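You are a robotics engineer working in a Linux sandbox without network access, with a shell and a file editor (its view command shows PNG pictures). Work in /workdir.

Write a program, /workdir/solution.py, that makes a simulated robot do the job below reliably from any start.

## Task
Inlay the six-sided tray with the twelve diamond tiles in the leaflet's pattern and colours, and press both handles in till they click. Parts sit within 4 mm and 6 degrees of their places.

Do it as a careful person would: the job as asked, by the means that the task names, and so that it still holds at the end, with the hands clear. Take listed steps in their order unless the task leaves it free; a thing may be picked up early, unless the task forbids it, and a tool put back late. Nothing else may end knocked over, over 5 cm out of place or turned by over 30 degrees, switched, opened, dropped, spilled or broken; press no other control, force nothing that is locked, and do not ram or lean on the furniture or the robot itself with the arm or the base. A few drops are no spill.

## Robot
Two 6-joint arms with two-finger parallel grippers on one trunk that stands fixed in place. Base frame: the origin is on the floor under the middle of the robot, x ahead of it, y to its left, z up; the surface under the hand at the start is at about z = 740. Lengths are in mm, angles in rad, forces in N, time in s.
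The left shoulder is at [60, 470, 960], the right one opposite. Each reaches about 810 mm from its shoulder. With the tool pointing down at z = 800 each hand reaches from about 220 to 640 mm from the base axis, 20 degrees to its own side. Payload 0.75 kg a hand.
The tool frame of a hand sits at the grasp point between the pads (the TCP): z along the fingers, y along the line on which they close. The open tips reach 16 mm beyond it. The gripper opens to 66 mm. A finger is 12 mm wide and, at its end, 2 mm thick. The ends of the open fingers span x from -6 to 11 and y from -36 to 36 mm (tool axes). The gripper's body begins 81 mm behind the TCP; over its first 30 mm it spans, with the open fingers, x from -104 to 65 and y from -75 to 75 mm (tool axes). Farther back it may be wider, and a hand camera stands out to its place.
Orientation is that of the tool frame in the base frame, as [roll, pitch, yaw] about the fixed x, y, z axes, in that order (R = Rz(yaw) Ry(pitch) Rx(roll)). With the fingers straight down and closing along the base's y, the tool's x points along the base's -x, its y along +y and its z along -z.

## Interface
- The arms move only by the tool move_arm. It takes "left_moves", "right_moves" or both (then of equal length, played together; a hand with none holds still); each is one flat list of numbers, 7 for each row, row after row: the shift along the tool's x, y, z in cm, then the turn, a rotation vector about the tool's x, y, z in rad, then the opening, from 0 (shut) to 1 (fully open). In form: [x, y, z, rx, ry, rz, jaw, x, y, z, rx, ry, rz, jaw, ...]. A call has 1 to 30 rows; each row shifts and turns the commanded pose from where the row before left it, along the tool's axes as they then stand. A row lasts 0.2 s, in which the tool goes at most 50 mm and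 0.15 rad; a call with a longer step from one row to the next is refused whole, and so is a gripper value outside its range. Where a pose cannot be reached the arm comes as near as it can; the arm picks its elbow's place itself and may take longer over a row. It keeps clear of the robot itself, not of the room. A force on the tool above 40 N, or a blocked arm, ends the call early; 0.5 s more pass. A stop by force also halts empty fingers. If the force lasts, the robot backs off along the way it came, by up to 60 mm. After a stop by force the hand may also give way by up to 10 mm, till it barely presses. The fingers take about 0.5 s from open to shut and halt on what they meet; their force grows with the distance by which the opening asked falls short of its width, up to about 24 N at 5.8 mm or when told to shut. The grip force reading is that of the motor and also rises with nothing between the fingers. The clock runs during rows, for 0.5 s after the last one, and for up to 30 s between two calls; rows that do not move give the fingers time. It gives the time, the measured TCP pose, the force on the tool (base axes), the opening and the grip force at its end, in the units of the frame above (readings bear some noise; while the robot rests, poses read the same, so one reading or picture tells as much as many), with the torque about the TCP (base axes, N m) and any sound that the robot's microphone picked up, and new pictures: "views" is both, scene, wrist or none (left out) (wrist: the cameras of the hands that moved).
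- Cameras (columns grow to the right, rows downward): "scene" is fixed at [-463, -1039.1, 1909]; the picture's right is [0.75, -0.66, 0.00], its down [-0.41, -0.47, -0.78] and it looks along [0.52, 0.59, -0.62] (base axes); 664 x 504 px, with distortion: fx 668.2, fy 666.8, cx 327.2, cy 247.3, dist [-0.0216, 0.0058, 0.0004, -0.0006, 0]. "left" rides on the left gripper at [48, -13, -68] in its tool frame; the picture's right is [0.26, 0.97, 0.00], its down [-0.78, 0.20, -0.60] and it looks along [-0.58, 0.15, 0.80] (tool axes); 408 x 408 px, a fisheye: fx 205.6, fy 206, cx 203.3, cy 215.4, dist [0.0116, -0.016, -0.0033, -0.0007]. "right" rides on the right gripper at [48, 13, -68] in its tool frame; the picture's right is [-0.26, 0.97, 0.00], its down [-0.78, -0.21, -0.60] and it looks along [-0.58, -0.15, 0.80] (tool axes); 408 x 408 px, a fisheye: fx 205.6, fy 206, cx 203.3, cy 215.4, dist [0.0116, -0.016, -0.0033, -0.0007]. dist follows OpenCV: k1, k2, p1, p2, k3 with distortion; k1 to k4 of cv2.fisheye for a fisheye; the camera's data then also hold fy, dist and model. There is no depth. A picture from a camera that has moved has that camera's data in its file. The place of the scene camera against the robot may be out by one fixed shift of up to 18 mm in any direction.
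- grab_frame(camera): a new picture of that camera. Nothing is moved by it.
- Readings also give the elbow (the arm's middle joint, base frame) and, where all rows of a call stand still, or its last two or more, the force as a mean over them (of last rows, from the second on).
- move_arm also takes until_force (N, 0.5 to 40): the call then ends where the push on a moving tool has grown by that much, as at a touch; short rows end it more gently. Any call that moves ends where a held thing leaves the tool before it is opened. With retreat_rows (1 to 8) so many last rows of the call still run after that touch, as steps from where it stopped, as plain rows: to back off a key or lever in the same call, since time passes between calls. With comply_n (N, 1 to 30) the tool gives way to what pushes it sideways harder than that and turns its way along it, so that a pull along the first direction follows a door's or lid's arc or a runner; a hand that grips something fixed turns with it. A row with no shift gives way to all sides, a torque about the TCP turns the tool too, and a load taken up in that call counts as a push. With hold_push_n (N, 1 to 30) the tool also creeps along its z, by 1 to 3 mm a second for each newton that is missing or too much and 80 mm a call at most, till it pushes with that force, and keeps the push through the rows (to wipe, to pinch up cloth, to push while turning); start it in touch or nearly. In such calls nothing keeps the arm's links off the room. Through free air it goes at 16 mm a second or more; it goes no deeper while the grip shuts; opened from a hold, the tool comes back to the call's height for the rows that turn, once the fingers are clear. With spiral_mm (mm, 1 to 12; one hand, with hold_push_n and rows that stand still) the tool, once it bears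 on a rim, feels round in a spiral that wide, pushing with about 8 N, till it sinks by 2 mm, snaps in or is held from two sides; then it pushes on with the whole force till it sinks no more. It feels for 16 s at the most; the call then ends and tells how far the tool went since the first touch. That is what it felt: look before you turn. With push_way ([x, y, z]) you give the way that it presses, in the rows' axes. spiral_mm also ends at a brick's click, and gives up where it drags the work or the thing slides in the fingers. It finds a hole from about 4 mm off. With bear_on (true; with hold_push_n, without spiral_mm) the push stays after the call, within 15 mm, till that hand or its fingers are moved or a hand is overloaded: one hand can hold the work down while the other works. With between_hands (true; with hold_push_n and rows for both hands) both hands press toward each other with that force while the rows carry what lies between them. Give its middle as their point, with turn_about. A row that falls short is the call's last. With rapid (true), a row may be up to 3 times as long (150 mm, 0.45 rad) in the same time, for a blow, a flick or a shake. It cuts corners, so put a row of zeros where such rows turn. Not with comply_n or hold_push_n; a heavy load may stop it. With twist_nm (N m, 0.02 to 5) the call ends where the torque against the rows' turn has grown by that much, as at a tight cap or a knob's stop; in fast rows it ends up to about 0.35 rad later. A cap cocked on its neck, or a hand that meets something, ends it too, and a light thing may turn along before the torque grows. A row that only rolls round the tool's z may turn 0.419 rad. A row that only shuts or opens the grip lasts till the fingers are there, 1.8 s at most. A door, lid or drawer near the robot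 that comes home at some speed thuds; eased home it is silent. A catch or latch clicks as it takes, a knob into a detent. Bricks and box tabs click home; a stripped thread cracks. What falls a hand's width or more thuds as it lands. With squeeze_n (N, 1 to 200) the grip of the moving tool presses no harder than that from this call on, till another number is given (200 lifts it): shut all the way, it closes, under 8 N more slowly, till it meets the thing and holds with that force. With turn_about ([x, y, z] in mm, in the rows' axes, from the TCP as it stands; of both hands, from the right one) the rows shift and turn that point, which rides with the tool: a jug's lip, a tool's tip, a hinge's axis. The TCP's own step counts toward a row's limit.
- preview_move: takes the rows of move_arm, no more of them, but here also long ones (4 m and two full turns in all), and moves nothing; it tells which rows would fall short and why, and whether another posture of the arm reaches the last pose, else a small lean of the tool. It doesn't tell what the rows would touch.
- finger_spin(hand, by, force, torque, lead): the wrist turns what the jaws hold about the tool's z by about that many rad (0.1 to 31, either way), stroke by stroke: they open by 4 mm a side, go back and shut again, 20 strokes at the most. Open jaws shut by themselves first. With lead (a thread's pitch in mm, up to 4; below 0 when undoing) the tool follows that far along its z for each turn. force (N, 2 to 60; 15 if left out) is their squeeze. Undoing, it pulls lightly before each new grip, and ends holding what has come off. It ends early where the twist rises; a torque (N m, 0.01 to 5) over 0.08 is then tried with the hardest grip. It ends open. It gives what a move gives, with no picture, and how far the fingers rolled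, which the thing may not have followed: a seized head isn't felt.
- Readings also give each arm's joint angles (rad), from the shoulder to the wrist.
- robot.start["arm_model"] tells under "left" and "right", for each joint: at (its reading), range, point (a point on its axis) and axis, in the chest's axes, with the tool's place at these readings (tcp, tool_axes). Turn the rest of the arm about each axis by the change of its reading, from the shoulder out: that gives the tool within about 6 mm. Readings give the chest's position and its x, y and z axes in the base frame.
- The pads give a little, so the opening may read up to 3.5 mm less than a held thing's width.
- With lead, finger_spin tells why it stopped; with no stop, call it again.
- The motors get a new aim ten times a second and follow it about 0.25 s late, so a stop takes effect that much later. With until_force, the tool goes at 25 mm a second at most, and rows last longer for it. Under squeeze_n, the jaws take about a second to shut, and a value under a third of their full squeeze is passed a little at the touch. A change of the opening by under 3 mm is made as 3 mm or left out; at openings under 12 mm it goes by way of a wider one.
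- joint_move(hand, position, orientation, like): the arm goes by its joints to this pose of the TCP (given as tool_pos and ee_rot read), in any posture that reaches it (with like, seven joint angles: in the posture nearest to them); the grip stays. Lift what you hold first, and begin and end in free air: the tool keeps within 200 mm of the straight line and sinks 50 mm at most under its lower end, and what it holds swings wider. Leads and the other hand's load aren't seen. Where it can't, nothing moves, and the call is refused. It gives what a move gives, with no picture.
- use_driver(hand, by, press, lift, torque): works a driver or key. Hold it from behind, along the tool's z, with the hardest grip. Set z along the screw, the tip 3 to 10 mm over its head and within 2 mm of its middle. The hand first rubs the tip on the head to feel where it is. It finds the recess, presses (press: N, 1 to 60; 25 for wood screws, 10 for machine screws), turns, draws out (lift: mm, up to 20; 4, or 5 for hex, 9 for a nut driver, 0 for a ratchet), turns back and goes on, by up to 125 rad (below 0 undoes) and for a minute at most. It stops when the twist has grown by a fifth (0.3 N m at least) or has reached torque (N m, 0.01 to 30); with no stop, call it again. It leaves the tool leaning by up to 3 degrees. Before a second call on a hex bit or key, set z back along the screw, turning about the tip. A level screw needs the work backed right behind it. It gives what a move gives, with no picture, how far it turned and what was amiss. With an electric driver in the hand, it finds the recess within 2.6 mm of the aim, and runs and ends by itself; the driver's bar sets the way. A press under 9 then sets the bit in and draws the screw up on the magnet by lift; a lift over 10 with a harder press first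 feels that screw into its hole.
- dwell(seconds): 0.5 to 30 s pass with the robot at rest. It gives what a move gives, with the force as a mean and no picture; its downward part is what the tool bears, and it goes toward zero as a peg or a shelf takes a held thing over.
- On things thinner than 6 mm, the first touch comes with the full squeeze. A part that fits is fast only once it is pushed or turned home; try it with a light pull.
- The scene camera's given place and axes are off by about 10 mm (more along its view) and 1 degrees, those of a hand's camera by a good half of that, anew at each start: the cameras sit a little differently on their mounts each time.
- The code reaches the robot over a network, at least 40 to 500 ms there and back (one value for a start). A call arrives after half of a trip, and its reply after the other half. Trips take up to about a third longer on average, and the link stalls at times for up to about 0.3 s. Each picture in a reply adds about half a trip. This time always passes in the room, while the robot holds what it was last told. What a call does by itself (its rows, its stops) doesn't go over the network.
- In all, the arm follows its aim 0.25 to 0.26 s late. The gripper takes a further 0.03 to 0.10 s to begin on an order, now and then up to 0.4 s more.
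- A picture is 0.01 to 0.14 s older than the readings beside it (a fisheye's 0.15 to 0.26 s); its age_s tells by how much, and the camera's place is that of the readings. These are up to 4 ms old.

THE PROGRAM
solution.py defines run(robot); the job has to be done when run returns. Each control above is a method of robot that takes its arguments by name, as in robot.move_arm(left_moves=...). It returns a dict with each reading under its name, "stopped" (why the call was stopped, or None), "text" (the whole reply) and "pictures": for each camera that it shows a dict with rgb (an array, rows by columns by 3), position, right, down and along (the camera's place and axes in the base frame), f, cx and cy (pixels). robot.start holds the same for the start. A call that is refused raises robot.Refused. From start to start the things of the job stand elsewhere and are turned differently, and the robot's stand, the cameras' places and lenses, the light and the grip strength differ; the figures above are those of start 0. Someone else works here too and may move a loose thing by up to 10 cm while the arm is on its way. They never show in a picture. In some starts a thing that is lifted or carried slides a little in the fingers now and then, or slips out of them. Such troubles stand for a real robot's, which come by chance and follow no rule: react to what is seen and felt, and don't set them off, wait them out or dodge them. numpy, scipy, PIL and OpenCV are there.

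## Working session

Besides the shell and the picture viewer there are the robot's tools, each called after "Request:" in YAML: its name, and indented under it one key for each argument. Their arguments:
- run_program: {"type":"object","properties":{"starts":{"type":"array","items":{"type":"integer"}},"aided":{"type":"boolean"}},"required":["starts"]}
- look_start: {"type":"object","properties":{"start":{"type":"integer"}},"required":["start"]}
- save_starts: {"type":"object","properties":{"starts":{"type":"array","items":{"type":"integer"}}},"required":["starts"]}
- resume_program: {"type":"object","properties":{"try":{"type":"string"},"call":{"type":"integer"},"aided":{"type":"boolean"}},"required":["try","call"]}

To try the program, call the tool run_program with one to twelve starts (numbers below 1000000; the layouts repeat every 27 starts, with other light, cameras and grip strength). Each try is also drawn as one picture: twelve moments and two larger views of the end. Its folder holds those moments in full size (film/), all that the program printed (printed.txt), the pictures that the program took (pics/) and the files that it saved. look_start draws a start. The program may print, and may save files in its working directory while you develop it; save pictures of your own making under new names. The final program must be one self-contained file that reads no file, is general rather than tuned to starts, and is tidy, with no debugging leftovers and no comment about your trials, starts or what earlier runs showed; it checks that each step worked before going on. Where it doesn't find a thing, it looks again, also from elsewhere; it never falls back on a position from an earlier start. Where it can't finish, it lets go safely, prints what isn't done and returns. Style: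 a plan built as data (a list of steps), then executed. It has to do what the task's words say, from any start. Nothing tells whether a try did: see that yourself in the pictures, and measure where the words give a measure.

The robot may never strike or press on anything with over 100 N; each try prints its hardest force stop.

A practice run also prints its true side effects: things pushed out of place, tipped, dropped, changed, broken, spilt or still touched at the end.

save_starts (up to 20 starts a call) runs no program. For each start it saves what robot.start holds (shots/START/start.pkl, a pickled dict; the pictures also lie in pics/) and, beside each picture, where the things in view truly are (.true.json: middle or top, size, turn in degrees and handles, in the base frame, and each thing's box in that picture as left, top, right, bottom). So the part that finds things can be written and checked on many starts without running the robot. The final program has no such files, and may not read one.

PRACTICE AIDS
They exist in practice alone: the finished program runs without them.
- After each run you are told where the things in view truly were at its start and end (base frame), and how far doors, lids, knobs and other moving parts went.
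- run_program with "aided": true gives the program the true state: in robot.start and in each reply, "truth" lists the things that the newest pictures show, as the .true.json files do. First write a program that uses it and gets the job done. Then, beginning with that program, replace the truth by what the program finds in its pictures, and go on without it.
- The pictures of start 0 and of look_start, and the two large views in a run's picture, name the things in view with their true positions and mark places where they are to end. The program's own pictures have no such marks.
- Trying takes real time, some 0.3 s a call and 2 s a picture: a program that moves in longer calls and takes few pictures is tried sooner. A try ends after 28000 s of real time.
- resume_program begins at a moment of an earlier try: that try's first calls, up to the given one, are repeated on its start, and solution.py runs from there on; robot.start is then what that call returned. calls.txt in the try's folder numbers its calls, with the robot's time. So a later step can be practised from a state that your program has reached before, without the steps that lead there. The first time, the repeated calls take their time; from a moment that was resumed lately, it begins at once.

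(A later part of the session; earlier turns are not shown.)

Request:
run_program:
  starts: [212,213,214,215,216,217,218,219,220,221,222,223]

```text
start 212: the program ran to its end; ended at 1719 s after 810 calls; force stops 0; side effects: none; picture: runs/047_start212/film.png
truly, at the start (base frame, mm): cream diamond tile middle [350.0, 207.0, 761.0], turned -86.0 degrees; cream diamond tile middle [526.0, -257.0, 761.0], turned -95.0 degrees; cream diamond tile middle [506.0, 355.0, 761.0], turned 140.0 degrees; cream diamond tile middle [663.0, -308.0, 757.0], turned 137.0 degrees; green diamond tile middle [438.0, -257.0, 761.0], turned -95.0 degrees; green diamond tile middle [526.0, 207.0, 761.0], turned -88.0 degrees; green diamond tile middle [536.0, -377.0, 761.0], turned -93.0 degrees; green diamond tile middle [360.0, 327.0, 761.0], turned -86.0 degrees; blue diamond tile middle [634.0, 401.0, 761.0], turned 104.0 degrees; blue diamond tile middle [325.0, -254.0, 761.0], turned 122.0 degrees; blue diamond tile middle [438.0, 207.0, 761.0], turned -86.0 degrees; blue diamond tile middle [446.0, -412.0, 761.0], turned -78.0 degrees; brass handle middle [649.0, 227.0, 757.0], turned 63.0 degrees; brass handle middle [623.0, -420.0, 762.0], turned -59.0 degrees; six-sided tray middle [495.0, -25.0, 765.0], turned -90.0 degrees; inlay carrying board middle [475.0, -25.0, 753.0], turned -90.0 degrees
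truly, at the end (base frame, mm): cream diamond tile middle [579.0, -26.0, 769.0], turned 90.0 degrees; cream diamond tile middle [410.0, -24.0, 769.0], turned -91.0 degrees; cream diamond tile middle [496.0, 23.0, 769.0], turned 89.0 degrees; cream diamond tile middle [495.0, -74.0, 769.0], turned -90.0 degrees; green diamond tile middle [537.0, -1.0, 769.0], turned 30.0 degrees; green diamond tile middle [452.0, -49.0, 769.0], turned 29.0 degrees; green diamond tile middle [536.0, -98.0, 769.0], turned 30.0 degrees; green diamond tile middle [453.0, 49.0, 769.0], turned 30.0 degrees; blue diamond tile middle [454.0, 1.0, 769.0], turned -30.0 degrees; blue diamond tile middle [537.0, -50.0, 769.0], turned -31.0 degrees; blue diamond tile middle [537.0, 48.0, 769.0], turned -31.0 degrees; blue diamond tile middle [452.0, -98.0, 769.0], turned 150.0 degrees; brass handle middle [495.0, 99.0, 789.0], turned 90.0 degrees; brass handle middle [493.0, -149.0, 789.0], turned -90.0 degrees
lay the tile at -150 degrees: the tile does not lie flat in its slot
press the left handle in: a pose is beyond the left arm's reach
press the right handle in: the handle has turned too far in the fingers
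Done.

start 213: the program ran to its end; ended at 1367 s after 626 calls; force stops 0; side effects: none; picture: runs/047_start213/film.png
truly, at the start (base frame, mm): cream diamond tile middle [409.0, 155.0, 761.0], turned -99.0 degrees; cream diamond tile middle [626.0, -257.0, 761.0], turned -95.0 degrees; cream diamond tile middle [548.0, 327.0, 761.0], turned -88.0 degrees; cream diamond tile middle [548.0, -377.0, 761.0], turned -93.0 degrees; green diamond tile middle [538.0, -257.0, 761.0], turned -95.0 degrees; green diamond tile middle [626.0, 207.0, 761.0], turned -88.0 degrees; green diamond tile middle [636.0, -377.0, 761.0], turned -93.0 degrees; green diamond tile middle [455.0, 410.0, 760.0], turned -102.0 degrees; blue diamond tile middle [636.0, 327.0, 761.0], turned -88.0 degrees; blue diamond tile middle [428.0, -234.0, 761.0], turned -114.0 degrees; blue diamond tile middle [538.0, 207.0, 761.0], turned -86.0 degrees; blue diamond tile middle [439.0, -418.0, 761.0], turned -41.0 degrees; brass handle middle [710.0, 305.0, 781.0], turned 0.0 degrees; brass handle middle [727.0, -416.0, 762.0], turned -64.0 degrees; inlay carrying board middle [575.0, -25.0, 753.0], turned -90.0 degrees; six-sided tray middle [595.0, -25.0, 765.0], turned -90.0 degrees
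truly, at the end (base frame, mm): cream diamond tile middle [598.0, -74.0, 769.0], turned -91.0 degrees; cream diamond tile middle [682.0, -27.0, 769.0], turned -91.0 degrees; cream diamond tile middle [600.0, 22.0, 769.0], turned 89.0 degrees; cream diamond tile middle [516.0, -24.0, 769.0], turned 89.0 degrees; green diamond tile middle [638.0, -100.0, 769.0], turned 29.0 degrees; green diamond tile middle [557.0, -49.0, 769.0], turned -151.0 degrees; green diamond tile middle [641.0, -3.0, 769.0], turned 29.0 degrees; green diamond tile middle [559.0, 47.0, 769.0], turned 29.0 degrees; blue diamond tile middle [558.0, -1.0, 769.0], turned 149.0 degrees; blue diamond tile middle [556.0, -97.0, 769.0], turned -31.0 degrees; blue diamond tile middle [641.0, 47.0, 769.0], turned -31.0 degrees; blue diamond tile middle [640.0, -51.0, 769.0], turned 149.0 degrees; brass handle middle [603.0, 99.0, 789.0], turned -91.0 degrees; brass handle middle [598.0, -150.0, 789.0], turned -91.0 degrees
Done.

start 214: the program ran to its end; ended at 1579 s after 706 calls; force stops 0; side effects: none; picture: runs/047_start214/film.png
truly, at the start (base frame, mm): cream diamond tile middle [368.0, 178.0, 761.0], turned -39.0 degrees; cream diamond tile middle [643.0, -281.0, 761.0], turned -28.0 degrees; cream diamond tile middle [366.0, 2.0, 761.0], turned 98.0 degrees; cream diamond tile middle [475.0, -489.0, 761.0], turned 10.0 degrees; green diamond tile middle [483.0, -364.0, 761.0], turned -90.0 degrees; green diamond tile middle [500.0, 313.0, 761.0], turned -67.0 degrees; green diamond tile middle [595.0, -493.0, 761.0], turned -108.0 degrees; green diamond tile middle [374.0, 346.0, 761.0], turned 74.0 degrees; blue diamond tile middle [586.0, 142.0,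 761.0], turned 102.0 degrees; blue diamond tile middle [358.0, -281.0, 761.0], turned -71.0 degrees; blue diamond tile middle [479.0, 140.0, 761.0], turned -107.0 degrees; blue diamond tile middle [366.0, -434.0, 761.0], turned 66.0 degrees; brass handle middle [687.0, 343.0, 753.0], turned 52.0 degrees; brass handle middle [692.0, -510.0, 753.0], turned -31.0 degrees; six-sided tray middle [545.0, -75.0, 765.0], turned -90.0 degrees; inlay carrying board middle [525.0, -75.0, 753.0], turned -90.0 degrees
truly, at the end (base frame, mm): cream diamond tile middle [548.0, -122.0, 769.0], turned 90.0 degrees; cream diamond tile middle [631.0, -75.0, 769.0], turned 90.0 degrees; cream diamond tile middle [465.0, -74.0, 769.0], turned 90.0 degrees; cream diamond tile middle [548.0, -26.0, 769.0], turned -90.0 degrees; green diamond tile middle [507.0, -2.0, 769.0], turned -150.0 degrees; green diamond tile middle [589.0, -51.0, 769.0], turned 30.0 degrees; green diamond tile middle [589.0, -148.0, 769.0], turned 30.0 degrees; green diamond tile middle [506.0, -98.0, 769.0], turned -150.0 degrees; blue diamond tile middle [507.0, -50.0, 769.0], turned 150.0 degrees; blue diamond tile middle [506.0, -146.0, 769.0], turned 150.0 degrees; blue diamond tile middle [589.0, -1.0, 769.0], turned 150.0 degrees; blue diamond tile middle [589.0, -99.0, 769.0], turned 150.0 degrees; brass handle middle [551.0, 50.0, 789.0], turned 89.0 degrees; brass handle middle [549.0, -199.0, 789.0], turned -90.0 degrees
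Done.

start 215: the program ran to its end; ended at 1259 s after 601 calls; force stops 0; side effects: none; picture: runs/047_start215/film.png
truly, at the start (base frame, mm): cream diamond tile middle [350.0, 207.0, 761.0], turned -86.0 degrees; cream diamond tile middle [526.0, -257.0, 761.0], turned -95.0 degrees; cream diamond tile middle [448.0, 327.0, 761.0], turned -88.0 degrees; cream diamond tile middle [448.0, -377.0, 761.0], turned -93.0 degrees; green diamond tile middle [438.0, -257.0, 761.0], turned -95.0 degrees; green diamond tile middle [526.0, 207.0, 761.0], turned -88.0 degrees; green diamond tile middle [548.0, -389.0, 761.0], turned 71.0 degrees; green diamond tile middle [360.0, 327.0, 761.0], turned -86.0 degrees; blue diamond tile middle [536.0, 327.0, 761.0], turned -88.0 degrees; blue diamond tile middle [329.0, -298.0, 761.0], turned -68.0 degrees; blue diamond tile middle [436.0, 188.0, 761.0], turned 109.0 degrees; blue diamond tile middle [338.0, -421.0, 761.0], turned 162.0 degrees; brass handle middle [664.0, 335.0, 754.0], turned 6.0 degrees; brass handle middle [646.0, -407.0, 758.0], turned 56.0 degrees; six-sided tray middle [495.0, -25.0, 765.0], turned -90.0 degrees; inlay carrying board middle [475.0, -25.0, 753.0], turned -90.0 degrees
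truly, at the end (base frame, mm): cream diamond tile middle [494.0, -74.0, 769.0], turned 90.0 degrees; cream diamond tile middle [579.0, -26.0, 769.0], turned -90.0 degrees; cream diamond tile middle [495.0, 24.0, 769.0], turned 89.0 degrees; cream diamond tile middle [410.0, -24.0, 769.0], turned 90.0 degrees; green diamond tile middle [536.0, -99.0, 769.0], turned 29.0 degrees; green diamond tile middle [452.0, 48.0, 769.0], turned 30.0 degrees; green diamond tile middle [537.0, -2.0, 769.0], turned -150.0 degrees; green diamond tile middle [454.0, -48.0, 769.0], turned 30.0 degrees; blue diamond tile middle [537.0, 47.0, 769.0], turned 149.0 degrees; blue diamond tile middle [451.0, -98.0, 769.0], turned 149.0 degrees; blue diamond tile middle [452.0, 0.0, 769.0], turned -30.0 degrees; blue diamond tile middle [537.0, -50.0, 769.0], turned -30.0 degrees; brass handle middle [495.0, 99.0, 789.0], turned 90.0 degrees; brass handle middle [493.0, -150.0, 789.0], turned -90.0 degrees
press the right handle in: the handle cannot be made out in the fingers
press the right handle in: the handle has turned too far in the fingers
Done.

start 216: the program ran to its end; ended at 1485 s after 738 calls; force stops 0; side effects: none; picture: runs/047_start216/film.png
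truly, at the start (base frame, mm): cream diamond tile middle [373.0, 282.0, 761.0], turned -39.0 degrees; cream diamond tile middle [622.0, -187.0, 761.0], turned 108.0 degrees; cream diamond tile middle [498.0, 377.0, 761.0], turned -88.0 degrees; cream diamond tile middle [498.0, -327.0, 761.0], turned -93.0 degrees; green diamond tile middle [488.0, -207.0, 761.0], turned -95.0 degrees; green diamond tile middle [576.0, 257.0, 761.0], turned -88.0 degrees; green diamond tile middle [601.0, -372.0, 761.0], turned 160.0 degrees; green diamond tile middle [378.0, 438.0, 761.0], turned -128.0 degrees; blue diamond tile middle [586.0, 377.0, 761.0], turned -88.0 degrees; blue diamond tile middle [394.0, -186.0, 761.0], turned 77.0 degrees; blue diamond tile middle [488.0, 257.0, 761.0], turned -86.0 degrees; blue diamond tile middle [381.0, -381.0, 761.0], turned 27.0 degrees; brass handle middle [698.0, 417.0, 762.0], turned -156.0 degrees; brass handle middle [714.0, -334.0, 753.0], turned 0.0 degrees; six-sided tray middle [545.0, 25.0, 765.0], turned -90.0 degrees; inlay carrying board middle [525.0, 25.0, 753.0], turned -90.0 degrees
truly, at the end (base frame, mm): cream diamond tile middle [464.0, 24.0, 769.0], turned 91.0 degrees; cream diamond tile middle [546.0, 74.0, 769.0], turned 91.0 degrees; cream diamond tile middle [630.0, 27.0, 769.0], turned 91.0 degrees; cream diamond tile middle [548.0, -23.0, 769.0], turned 91.0 degrees; green diamond tile middle [589.0, -47.0, 769.0], turned -149.0 degrees; green diamond tile middle [504.0, 97.0, 769.0], turned 31.0 degrees; green diamond tile middle [506.0, 0.0, 769.0], turned -149.0 degrees; green diamond tile middle [588.0, 50.0, 769.0], turned 31.0 degrees; blue diamond tile middle [587.0, 99.0, 769.0], turned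 151.0 degrees; blue diamond tile middle [506.0, -48.0, 769.0], turned 151.0 degrees; blue diamond tile middle [588.0, 2.0, 769.0], turned 151.0 degrees; blue diamond tile middle [505.0, 49.0, 769.0], turned -29.0 degrees; brass handle middle [546.0, 150.0, 789.0], turned 91.0 degrees; brass handle middle [551.0, -99.0, 789.0], turned -89.0 degrees
lay the tile at 180 degrees: a move was stopped: stopped in row 5 (left hand): the held thing left the tool; the commanded pose is now the measured one
lay the tile at 120 degrees: a move was stopped: stopped in row 8 (left hand): the held thing left the tool; the commanded pose is now the measured one
Done.

start 217: the program ran to its end; ended at 1434 s after 672 calls; force stops 0; side effects: none; picture: runs/047_start217/film.png
truly, at the start (base frame, mm): cream diamond tile middle [411.0, 244.0, 761.0], turned 55.0 degrees; cream diamond tile middle [626.0, -207.0, 761.0], turned -95.0 degrees; cream diamond tile middle [548.0, 377.0, 761.0], turned -88.0 degrees; cream diamond tile middle [548.0, -327.0, 761.0], turned -93.0 degrees; green diamond tile middle [538.0, -207.0, 761.0], turned -95.0 degrees; green diamond tile middle [626.0, 257.0, 761.0], turned -88.0 degrees; green diamond tile middle [636.0, -327.0, 761.0], turned -93.0 degrees; green diamond tile middle [460.0, 377.0, 761.0], turned -86.0 degrees; blue diamond tile middle [636.0, 377.0, 761.0], turned -88.0 degrees; blue diamond tile middle [418.0, -55.0, 761.0], turned 86.0 degrees; blue diamond tile middle [538.0, 257.0, 761.0], turned -86.0 degrees; blue diamond tile middle [441.0, -339.0, 761.0], turned -10.0 degrees; brass handle middle [741.0, 282.0, 762.0], turned 125.0 degrees; brass handle middle [708.0, -195.0, 762.0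], turned -155.0 degrees
truly, at the end (base frame, mm): cream diamond tile middle [679.0, 23.0, 769.0], turned -90.0 degrees; cream diamond tile middle [596.0, -25.0, 769.0], turned -90.0 degrees; cream diamond tile middle [513.0, 24.0, 769.0], turned 90.0 degrees; cream diamond tile middle [596.0, 71.0, 769.0], turned 90.0 degrees; green diamond tile middle [636.0, -51.0, 769.0], turned -150.0 degrees; green diamond tile middle [555.0, 95.0, 769.0], turned -150.0 degrees; green diamond tile middle [554.0, -1.0, 769.0], turned 30.0 degrees; green diamond tile middle [638.0, 47.0, 769.0], turned 30.0 degrees; blue diamond tile middle [637.0, -1.0, 769.0], turned 150.0 degrees; blue diamond tile middle [554.0, -48.0, 769.0], turned -30.0 degrees; blue diamond tile middle [637.0, 96.0, 769.0], turned 150.0 degrees; blue diamond tile middle [555.0, 47.0, 769.0], turned 150.0 degrees; brass handle middle [599.0, 147.0, 789.0], turned 90.0 degrees; brass handle middle [597.0, -101.0, 789.0], turned -90.0 degrees
press the right handle in: the handle has turned too far in the fingers
Done.

start 218: the program ran to its end; ended at 1100 s after 556 calls; force stops 0; side effects: none; picture: runs/047_start218/film.png
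truly, at the start (base frame, mm): cream diamond tile middle [333.0, 234.0, 761.0], turned -159.0 degrees; cream diamond tile middle [526.0, -257.0, 761.0], turned -95.0 degrees; cream diamond tile middle [448.0, 327.0, 761.0], turned -88.0 degrees; cream diamond tile middle [448.0, -377.0, 761.0], turned -93.0 degrees; green diamond tile middle [438.0, -257.0, 761.0], turned -95.0 degrees; green diamond tile middle [595.0, 200.0, 761.0], turned 78.0 degrees; green diamond tile middle [539.0, -459.0, 760.0], turned -95.0 degrees; green diamond tile middle [334.0, 379.0, 761.0], turned -37.0 degrees; blue diamond tile middle [536.0, 327.0, 761.0], turned -88.0 degrees; blue diamond tile middle [328.0, -225.0, 761.0], turned -90.0 degrees; blue diamond tile middle [438.0, 207.0, 761.0], turned -86.0 degrees; blue diamond tile middle [342.0, -428.0, 761.0], turned 13.0 degrees; brass handle middle [687.0, 334.0, 747.0], turned 177.0 degrees; brass handle middle [604.0, -241.0, 762.0], turned -17.0 degrees; six-sided tray middle [495.0, -25.0, 765.0], turned -90.0 degrees; inlay carrying board middle [475.0, -25.0, 753.0], turned -90.0 degrees
truly, at the end (base frame, mm): cream diamond tile middle [496.0, -74.0, 769.0], turned 90.0 degrees; cream diamond tile middle [581.0, -25.0, 769.0], turned -90.0 degrees; cream diamond tile middle [497.0, 24.0, 769.0], turned 90.0 degrees; cream diamond tile middle [412.0, -24.0, 769.0], turned 90.0 degrees; green diamond tile middle [538.0, -98.0, 769.0], turned 30.0 degrees; green diamond tile middle [456.0, -48.0, 769.0], turned 31.0 degrees; green diamond tile middle [539.0, 0.0, 769.0], turned 30.0 degrees; green diamond tile middle [454.0, 48.0, 769.0], turned -150.0 degrees; blue diamond tile middle [539.0, 48.0, 769.0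], turned 150.0 degrees; blue diamond tile middle [454.0, -98.0, 769.0], turned -30.0 degrees; blue diamond tile middle [454.0, 0.0, 769.0], turned 150.0 degrees; blue diamond tile middle [539.0, -49.0, 769.0], turned 149.0 degrees; brass handle middle [497.0, 100.0, 789.0], turned 90.0 degrees; brass handle middle [495.0, -149.0, 789.0], turned -90.0 degrees
Done.

start 219: the program ran to its end; ended at 2025 s after 841 calls; force stops 0; side effects: none; picture: runs/047_start219/film.png
truly, at the start (base frame, mm): cream diamond tile middle [418.0, 305.0, 761.0], turned 122.0 degrees; cream diamond tile middle [626.0, -157.0, 761.0], turned -95.0 degrees; cream diamond tile middle [548.0, 427.0, 761.0], turned -88.0 degrees; cream diamond tile middle [544.0, -300.0, 761.0], turned 79.0 degrees; green diamond tile middle [551.0, -131.0, 761.0], turned 90.0 degrees; green diamond tile middle [626.0, 307.0, 761.0], turned -88.0 degrees; green diamond tile middle [622.0, -307.0, 761.0], turned 89.0 degrees; green diamond tile middle [460.0, 427.0, 761.0], turned -86.0 degrees; blue diamond tile middle [636.0, 427.0, 761.0], turned -88.0 degrees; blue diamond tile middle [435.0, -144.0, 761.0], turned 83.0 degrees; blue diamond tile middle [538.0, 307.0, 761.0], turned -86.0 degrees; blue diamond tile middle [460.0, -277.0, 761.0], turned -95.0 degrees; brass handle middle [710.0, 405.0, 781.0], turned 0.0 degrees; brass handle middle [756.0, -218.0, 758.0], turned 2.0 degrees; inlay carrying board middle [575.0, 75.0, 753.0], turned -90.0 degrees; six-sided tray middle [595.0, 75.0, 765.0], turned -90.0 degrees
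truly, at the end (base frame, mm): cream diamond tile middle [682.0, 73.0, 769.0], turned -91.0 degrees; cream diamond tile middle [599.0, 27.0, 769.0], turned -91.0 degrees; cream diamond tile middle [517.0, 77.0, 769.0], turned 89.0 degrees; cream diamond tile middle [601.0, 123.0, 769.0], turned -91.0 degrees; green diamond tile middle [558.0, 52.0, 769.0], turned 29.0 degrees; green diamond tile middle [560.0, 147.0, 769.0], turned -151.0 degrees; green diamond tile middle [640.0, 2.0, 769.0], turned -151.0 degrees; green diamond tile middle [641.0, 98.0, 769.0], turned 29.0 degrees; blue diamond tile middle [641.0, 50.0, 769.0], turned -31.0 degrees; blue diamond tile middle [557.0, 4.0, 769.0], turned 149.0 degrees; blue diamond tile middle [642.0, 147.0, 769.0], turned 149.0 degrees; blue diamond tile middle [559.0, 100.0, 769.0], turned 149.0 degrees; brass handle middle [604.0, 199.0, 789.0], turned -91.0 degrees; brass handle middle [599.0, -50.0, 789.0], turned 89.0 degrees
press the right handle in: no brass part can be brought to its place
press the right handle in: a move was stopped: stopped in row 4 (right hand): the held thing left the tool; the commanded pose is now the measured one
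Done.

start 220: the program ran to its end; ended at 1445 s after 699 calls; force stops 0; side effects: none; picture: runs/047_start220/film.png
truly, at the start (base frame, mm): cream diamond tile middle [450.0, 257.0, 761.0], turned -86.0 degrees; cream diamond tile middle [632.0, -190.0, 761.0], turned 88.0 degrees; cream diamond tile middle [548.0, 377.0, 761.0], turned -88.0 degrees; cream diamond tile middle [548.0, -327.0, 761.0], turned -93.0 degrees; green diamond tile middle [538.0, -207.0, 761.0], turned -95.0 degrees; green diamond tile middle [626.0, 257.0, 761.0], turned -88.0 degrees; green diamond tile middle [636.0, -327.0, 761.0], turned -93.0 degrees; green diamond tile middle [453.0, 416.0, 761.0], turned -98.0 degrees; blue diamond tile middle [636.0, 377.0, 761.0], turned -88.0 degrees; blue diamond tile middle [450.0, -207.0, 761.0], turned -93.0 degrees; blue diamond tile middle [540.0, 245.0, 761.0], turned 85.0 degrees; blue diamond tile middle [448.0, -417.0, 756.0], turned -19.0 degrees; brass handle middle [676.0, 395.0, 770.0], turned 48.0 degrees; brass handle middle [695.0, -459.0, 747.0], turned -87.0 degrees; inlay carrying board middle [575.0, 25.0, 753.0], turned -90.0 degrees; six-sided tray middle [595.0, 25.0, 765.0], turned -90.0 degrees
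truly, at the end (base frame, mm): cream diamond tile middle [679.0, 24.0, 769.0], turned -90.0 degrees; cream diamond tile middle [596.0, -23.0, 769.0], turned 90.0 degrees; cream diamond tile middle [513.0, 24.0, 769.0], turned 90.0 degrees; cream diamond tile middle [596.0, 72.0, 769.0], turned 90.0 degrees; green diamond tile middle [636.0, -49.0, 769.0], turned -150.0 degrees; green diamond tile middle [554.0, 97.0, 769.0], turned -150.0 degrees; green diamond tile middle [554.0, 0.0, 769.0], turned 30.0 degrees; green diamond tile middle [637.0, 48.0, 769.0], turned 30.0 degrees; blue diamond tile middle [554.0, 48.0, 769.0], turned 150.0 degrees; blue diamond tile middle [554.0, -47.0, 769.0], turned -30.0 degrees; blue diamond tile middle [636.0, 98.0, 769.0], turned 150.0 degrees; blue diamond tile middle [637.0, 1.0, 769.0], turned 150.0 degrees; brass handle middle [598.0, 149.0, 789.0], turned 90.0 degrees; brass handle middle [597.0, -100.0, 789.0], turned 90.0 degrees
Done.

start 221: the program ran to its end; ended at 1324 s after 604 calls; force stops 0; side effects: none; picture: runs/047_start221/film.png
truly, at the start (base frame, mm): cream diamond tile middle [378.0, 234.0, 761.0], turned 169.0 degrees; cream diamond tile middle [583.0, -227.0, 761.0], turned 80.0 degrees; cream diamond tile middle [498.0, 327.0, 761.0], turned -88.0 degrees; cream diamond tile middle [498.0, -377.0, 761.0], turned -93.0 degrees; green diamond tile middle [488.0, -257.0, 761.0], turned -95.0 degrees; green diamond tile middle [576.0, 207.0, 761.0], turned -88.0 degrees; green diamond tile middle [604.0, -435.0, 761.0], turned 153.0 degrees; green diamond tile middle [362.0, 378.0, 761.0], turned -109.0 degrees; blue diamond tile middle [586.0, 327.0, 761.0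], turned -88.0 degrees; blue diamond tile middle [400.0, -257.0, 761.0], turned -93.0 degrees; blue diamond tile middle [488.0, 207.0, 761.0], turned -86.0 degrees; blue diamond tile middle [394.0, -392.0, 761.0], turned -45.0 degrees; brass handle middle [731.0, 290.0, 747.0], turned -179.0 degrees; brass handle middle [692.0, -284.0, 762.0], turned -139.0 degrees; six-sided tray middle [545.0, -25.0, 765.0], turned -90.0 degrees; inlay carrying board middle [525.0, -25.0, 753.0], turned -90.0 degrees
truly, at the end (base frame, mm): cream diamond tile middle [550.0, -69.0, 769.0], turned -90.0 degrees; cream diamond tile middle [633.0, -20.0, 769.0], turned 90.0 degrees; cream diamond tile middle [550.0, 28.0, 769.0], turned 90.0 degrees; cream diamond tile middle [467.0, -21.0, 769.0], turned 90.0 degrees; green diamond tile middle [591.0, -94.0, 769.0], turned 30.0 degrees; green diamond tile middle [508.0, 51.0, 769.0], turned 30.0 degrees; green diamond tile middle [591.0, 4.0, 769.0], turned -150.0 degrees; green diamond tile middle [509.0, -45.0, 769.0], turned 31.0 degrees; blue diamond tile middle [508.0, 3.0, 769.0], turned 150.0 degrees; blue diamond tile middle [509.0, -93.0, 769.0], turned 150.0 degrees; blue diamond tile middle [590.0, 53.0, 769.0], turned 150.0 degrees; blue diamond tile middle [591.0, -44.0, 769.0], turned 150.0 degrees; brass handle middle [551.0, 104.0, 789.0], turned 90.0 degrees; brass handle middle [552.0, -145.0, 789.0], turned -90.0 degrees
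Done.

start 222: the program ran to its end; ended at 1315 s after 619 calls; force stops 0; side effects: none; picture: runs/047_start222/film.png
truly, at the start (base frame, mm): cream diamond tile middle [323.0, 179.0, 761.0], turned 96.0 degrees; cream diamond tile middle [415.0, -364.0, 761.0], turned 3.0 degrees; cream diamond tile middle [455.0, 353.0, 761.0], turned -104.0 degrees; cream diamond tile middle [456.0, -461.0, 760.0], turned -94.0 degrees; green diamond tile middle [438.0, -257.0, 761.0], turned -95.0 degrees; green diamond tile middle [526.0, 207.0, 761.0], turned -88.0 degrees; green diamond tile middle [578.0, -460.0, 759.0], turned 124.0 degrees; green diamond tile middle [327.0, 302.0, 761.0], turned 152.0 degrees; blue diamond tile middle [536.0, 327.0, 761.0], turned -88.0 degrees; blue diamond tile middle [328.0, -243.0, 761.0], turned -140.0 degrees; blue diamond tile middle [438.0, 207.0, 761.0], turned -86.0 degrees; blue diamond tile middle [348.0, -464.0, 758.0], turned -117.0 degrees; brass handle middle [711.0, 374.0, 747.0], turned -12.0 degrees; brass handle middle [619.0, -269.0, 762.0], turned -78.0 degrees; six-sided tray middle [495.0, -25.0, 765.0], turned -90.0 degrees; inlay carrying board middle [475.0, -25.0, 753.0], turned -90.0 degrees
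truly, at the end (base frame, mm): cream diamond tile middle [496.0, -72.0, 769.0], turned 90.0 degrees; cream diamond tile middle [579.0, -25.0, 769.0], turned -90.0 degrees; cream diamond tile middle [496.0, 25.0, 769.0], turned 90.0 degrees; cream diamond tile middle [411.0, -23.0, 769.0], turned 90.0 degrees; green diamond tile middle [538.0, -97.0, 769.0], turned 30.0 degrees; green diamond tile middle [453.0, 49.0, 769.0], turned 29.0 degrees; green diamond tile middle [538.0, -1.0, 769.0], turned -150.0 degrees; green diamond tile middle [454.0, -48.0, 769.0], turned -150.0 degrees; blue diamond tile middle [455.0, 1.0, 769.0], turned 150.0 degrees; blue diamond tile middle [455.0, -98.0, 769.0], turned -29.0 degrees; blue diamond tile middle [538.0, 49.0, 769.0], turned -30.0 degrees; blue diamond tile middle [538.0, -49.0, 769.0], turned 150.0 degrees; brass handle middle [495.0, 100.0, 789.0], turned -90.0 degrees; brass handle middle [495.0, -149.0, 789.0], turned -90.0 degrees
lay the tile at -150 degrees: the tile does not go into its slot
Done.

start 223: the program ran to its end; ended at 1293 s after 648 calls; force stops 0; side effects: none; picture: runs/047_start223/film.png
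truly, at the start (base frame, mm): cream diamond tile middle [300.0, 357.0, 761.0], turned -86.0 degrees; cream diamond tile middle [502.0, -91.0, 761.0], turned 16.0 degrees; cream diamond tile middle [398.0, 477.0, 761.0], turned -88.0 degrees; cream diamond tile middle [488.0, -310.0, 759.0], turned 161.0 degrees; green diamond tile middle [388.0, -107.0, 761.0], turned -95.0 degrees; green diamond tile middle [497.0, 335.0, 761.0], turned -54.0 degrees; green diamond tile middle [479.0, -201.0, 761.0], turned 90.0 degrees; green diamond tile middle [273.0, 485.0, 761.0], turned -106.0 degrees; blue diamond tile middle [530.0, 565.0, 757.0], turned 3.0 degrees; blue diamond tile middle [300.0, -107.0, 761.0], turned -93.0 degrees; blue diamond tile middle [388.0, 357.0, 761.0], turned -86.0 degrees; blue diamond tile middle [315.0, -309.0, 760.0], turned 162.0 degrees; brass handle middle [595.0, 388.0, 762.0], turned 151.0 degrees; brass handle middle [616.0, -242.0, 754.0], turned -7.0 degrees; six-sided tray middle [445.0, 125.0, 765.0], turned -90.0 degrees; inlay carrying board middle [425.0, 125.0, 753.0], turned -90.0 degrees
truly, at the end (base frame, mm): cream diamond tile middle [529.0, 125.0, 769.0], turned 90.0 degrees; cream diamond tile middle [446.0, 76.0, 769.0], turned 90.0 degrees; cream diamond tile middle [361.0, 125.0, 769.0], turned -90.0 degrees; cream diamond tile middle [446.0, 174.0, 769.0], turned 91.0 degrees; green diamond tile middle [488.0, 149.0, 769.0], turned -150.0 degrees; green diamond tile middle [487.0, 52.0, 769.0], turned 30.0 degrees; green diamond tile middle [404.0, 101.0, 769.0], turned 30.0 degrees; green diamond tile middle [403.0, 199.0, 769.0], turned -150.0 degrees; blue diamond tile middle [402.0, 52.0, 769.0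], turned -30.0 degrees; blue diamond tile middle [488.0, 100.0, 769.0], turned -29.0 degrees; blue diamond tile middle [487.0, 198.0, 769.0], turned 150.0 degrees; blue diamond tile middle [403.0, 149.0, 769.0], turned 150.0 degrees; brass handle middle [445.0, 250.0, 789.0], turned 90.0 degrees; brass handle middle [444.0, 1.0, 789.0], turned -90.0 degrees; six-sided tray middle [445.0, 125.0, 765.0], turned -90.0 degrees; inlay carrying board middle [425.0, 125.0, 753.0], turned -90.0 degrees
press the left handle in: the handle has turned too far in the fingers
Done.
```

```bash
cd /workdir && cmp core.py solution.py && echo same && wc -l solution.py && grep -nE "open\(|pickle|imwrite|\.save\(|truth|TODO|DEBUG|debug" solution.py | head -20; ls runs | tail -14; python -m pyflakes solution.py 2>&1 | head
```

```text
same
2458 solution.py
904:    def open(self, width=JAW_OPEN):
1457:        arm.open()
1517:        arm.open()
1911:        arm.open()
1919:        arm.open(grip.opening)
2000:        arm.open()
2048:            arm.open()
2061:            arm.open(opening)
2219:        arm.open()
2264:            arm.open()
2346:        arm.open()
2369:        arm.open(36)
2384:        arm.open()
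045_start175
046_start175
047_start212
047_start213
047_start214
047_start215
047_start216
047_start217
047_start218
047_start219
047_start220
047_start221
047_start222
047_start223
python3.13: No module named pyflakes
```

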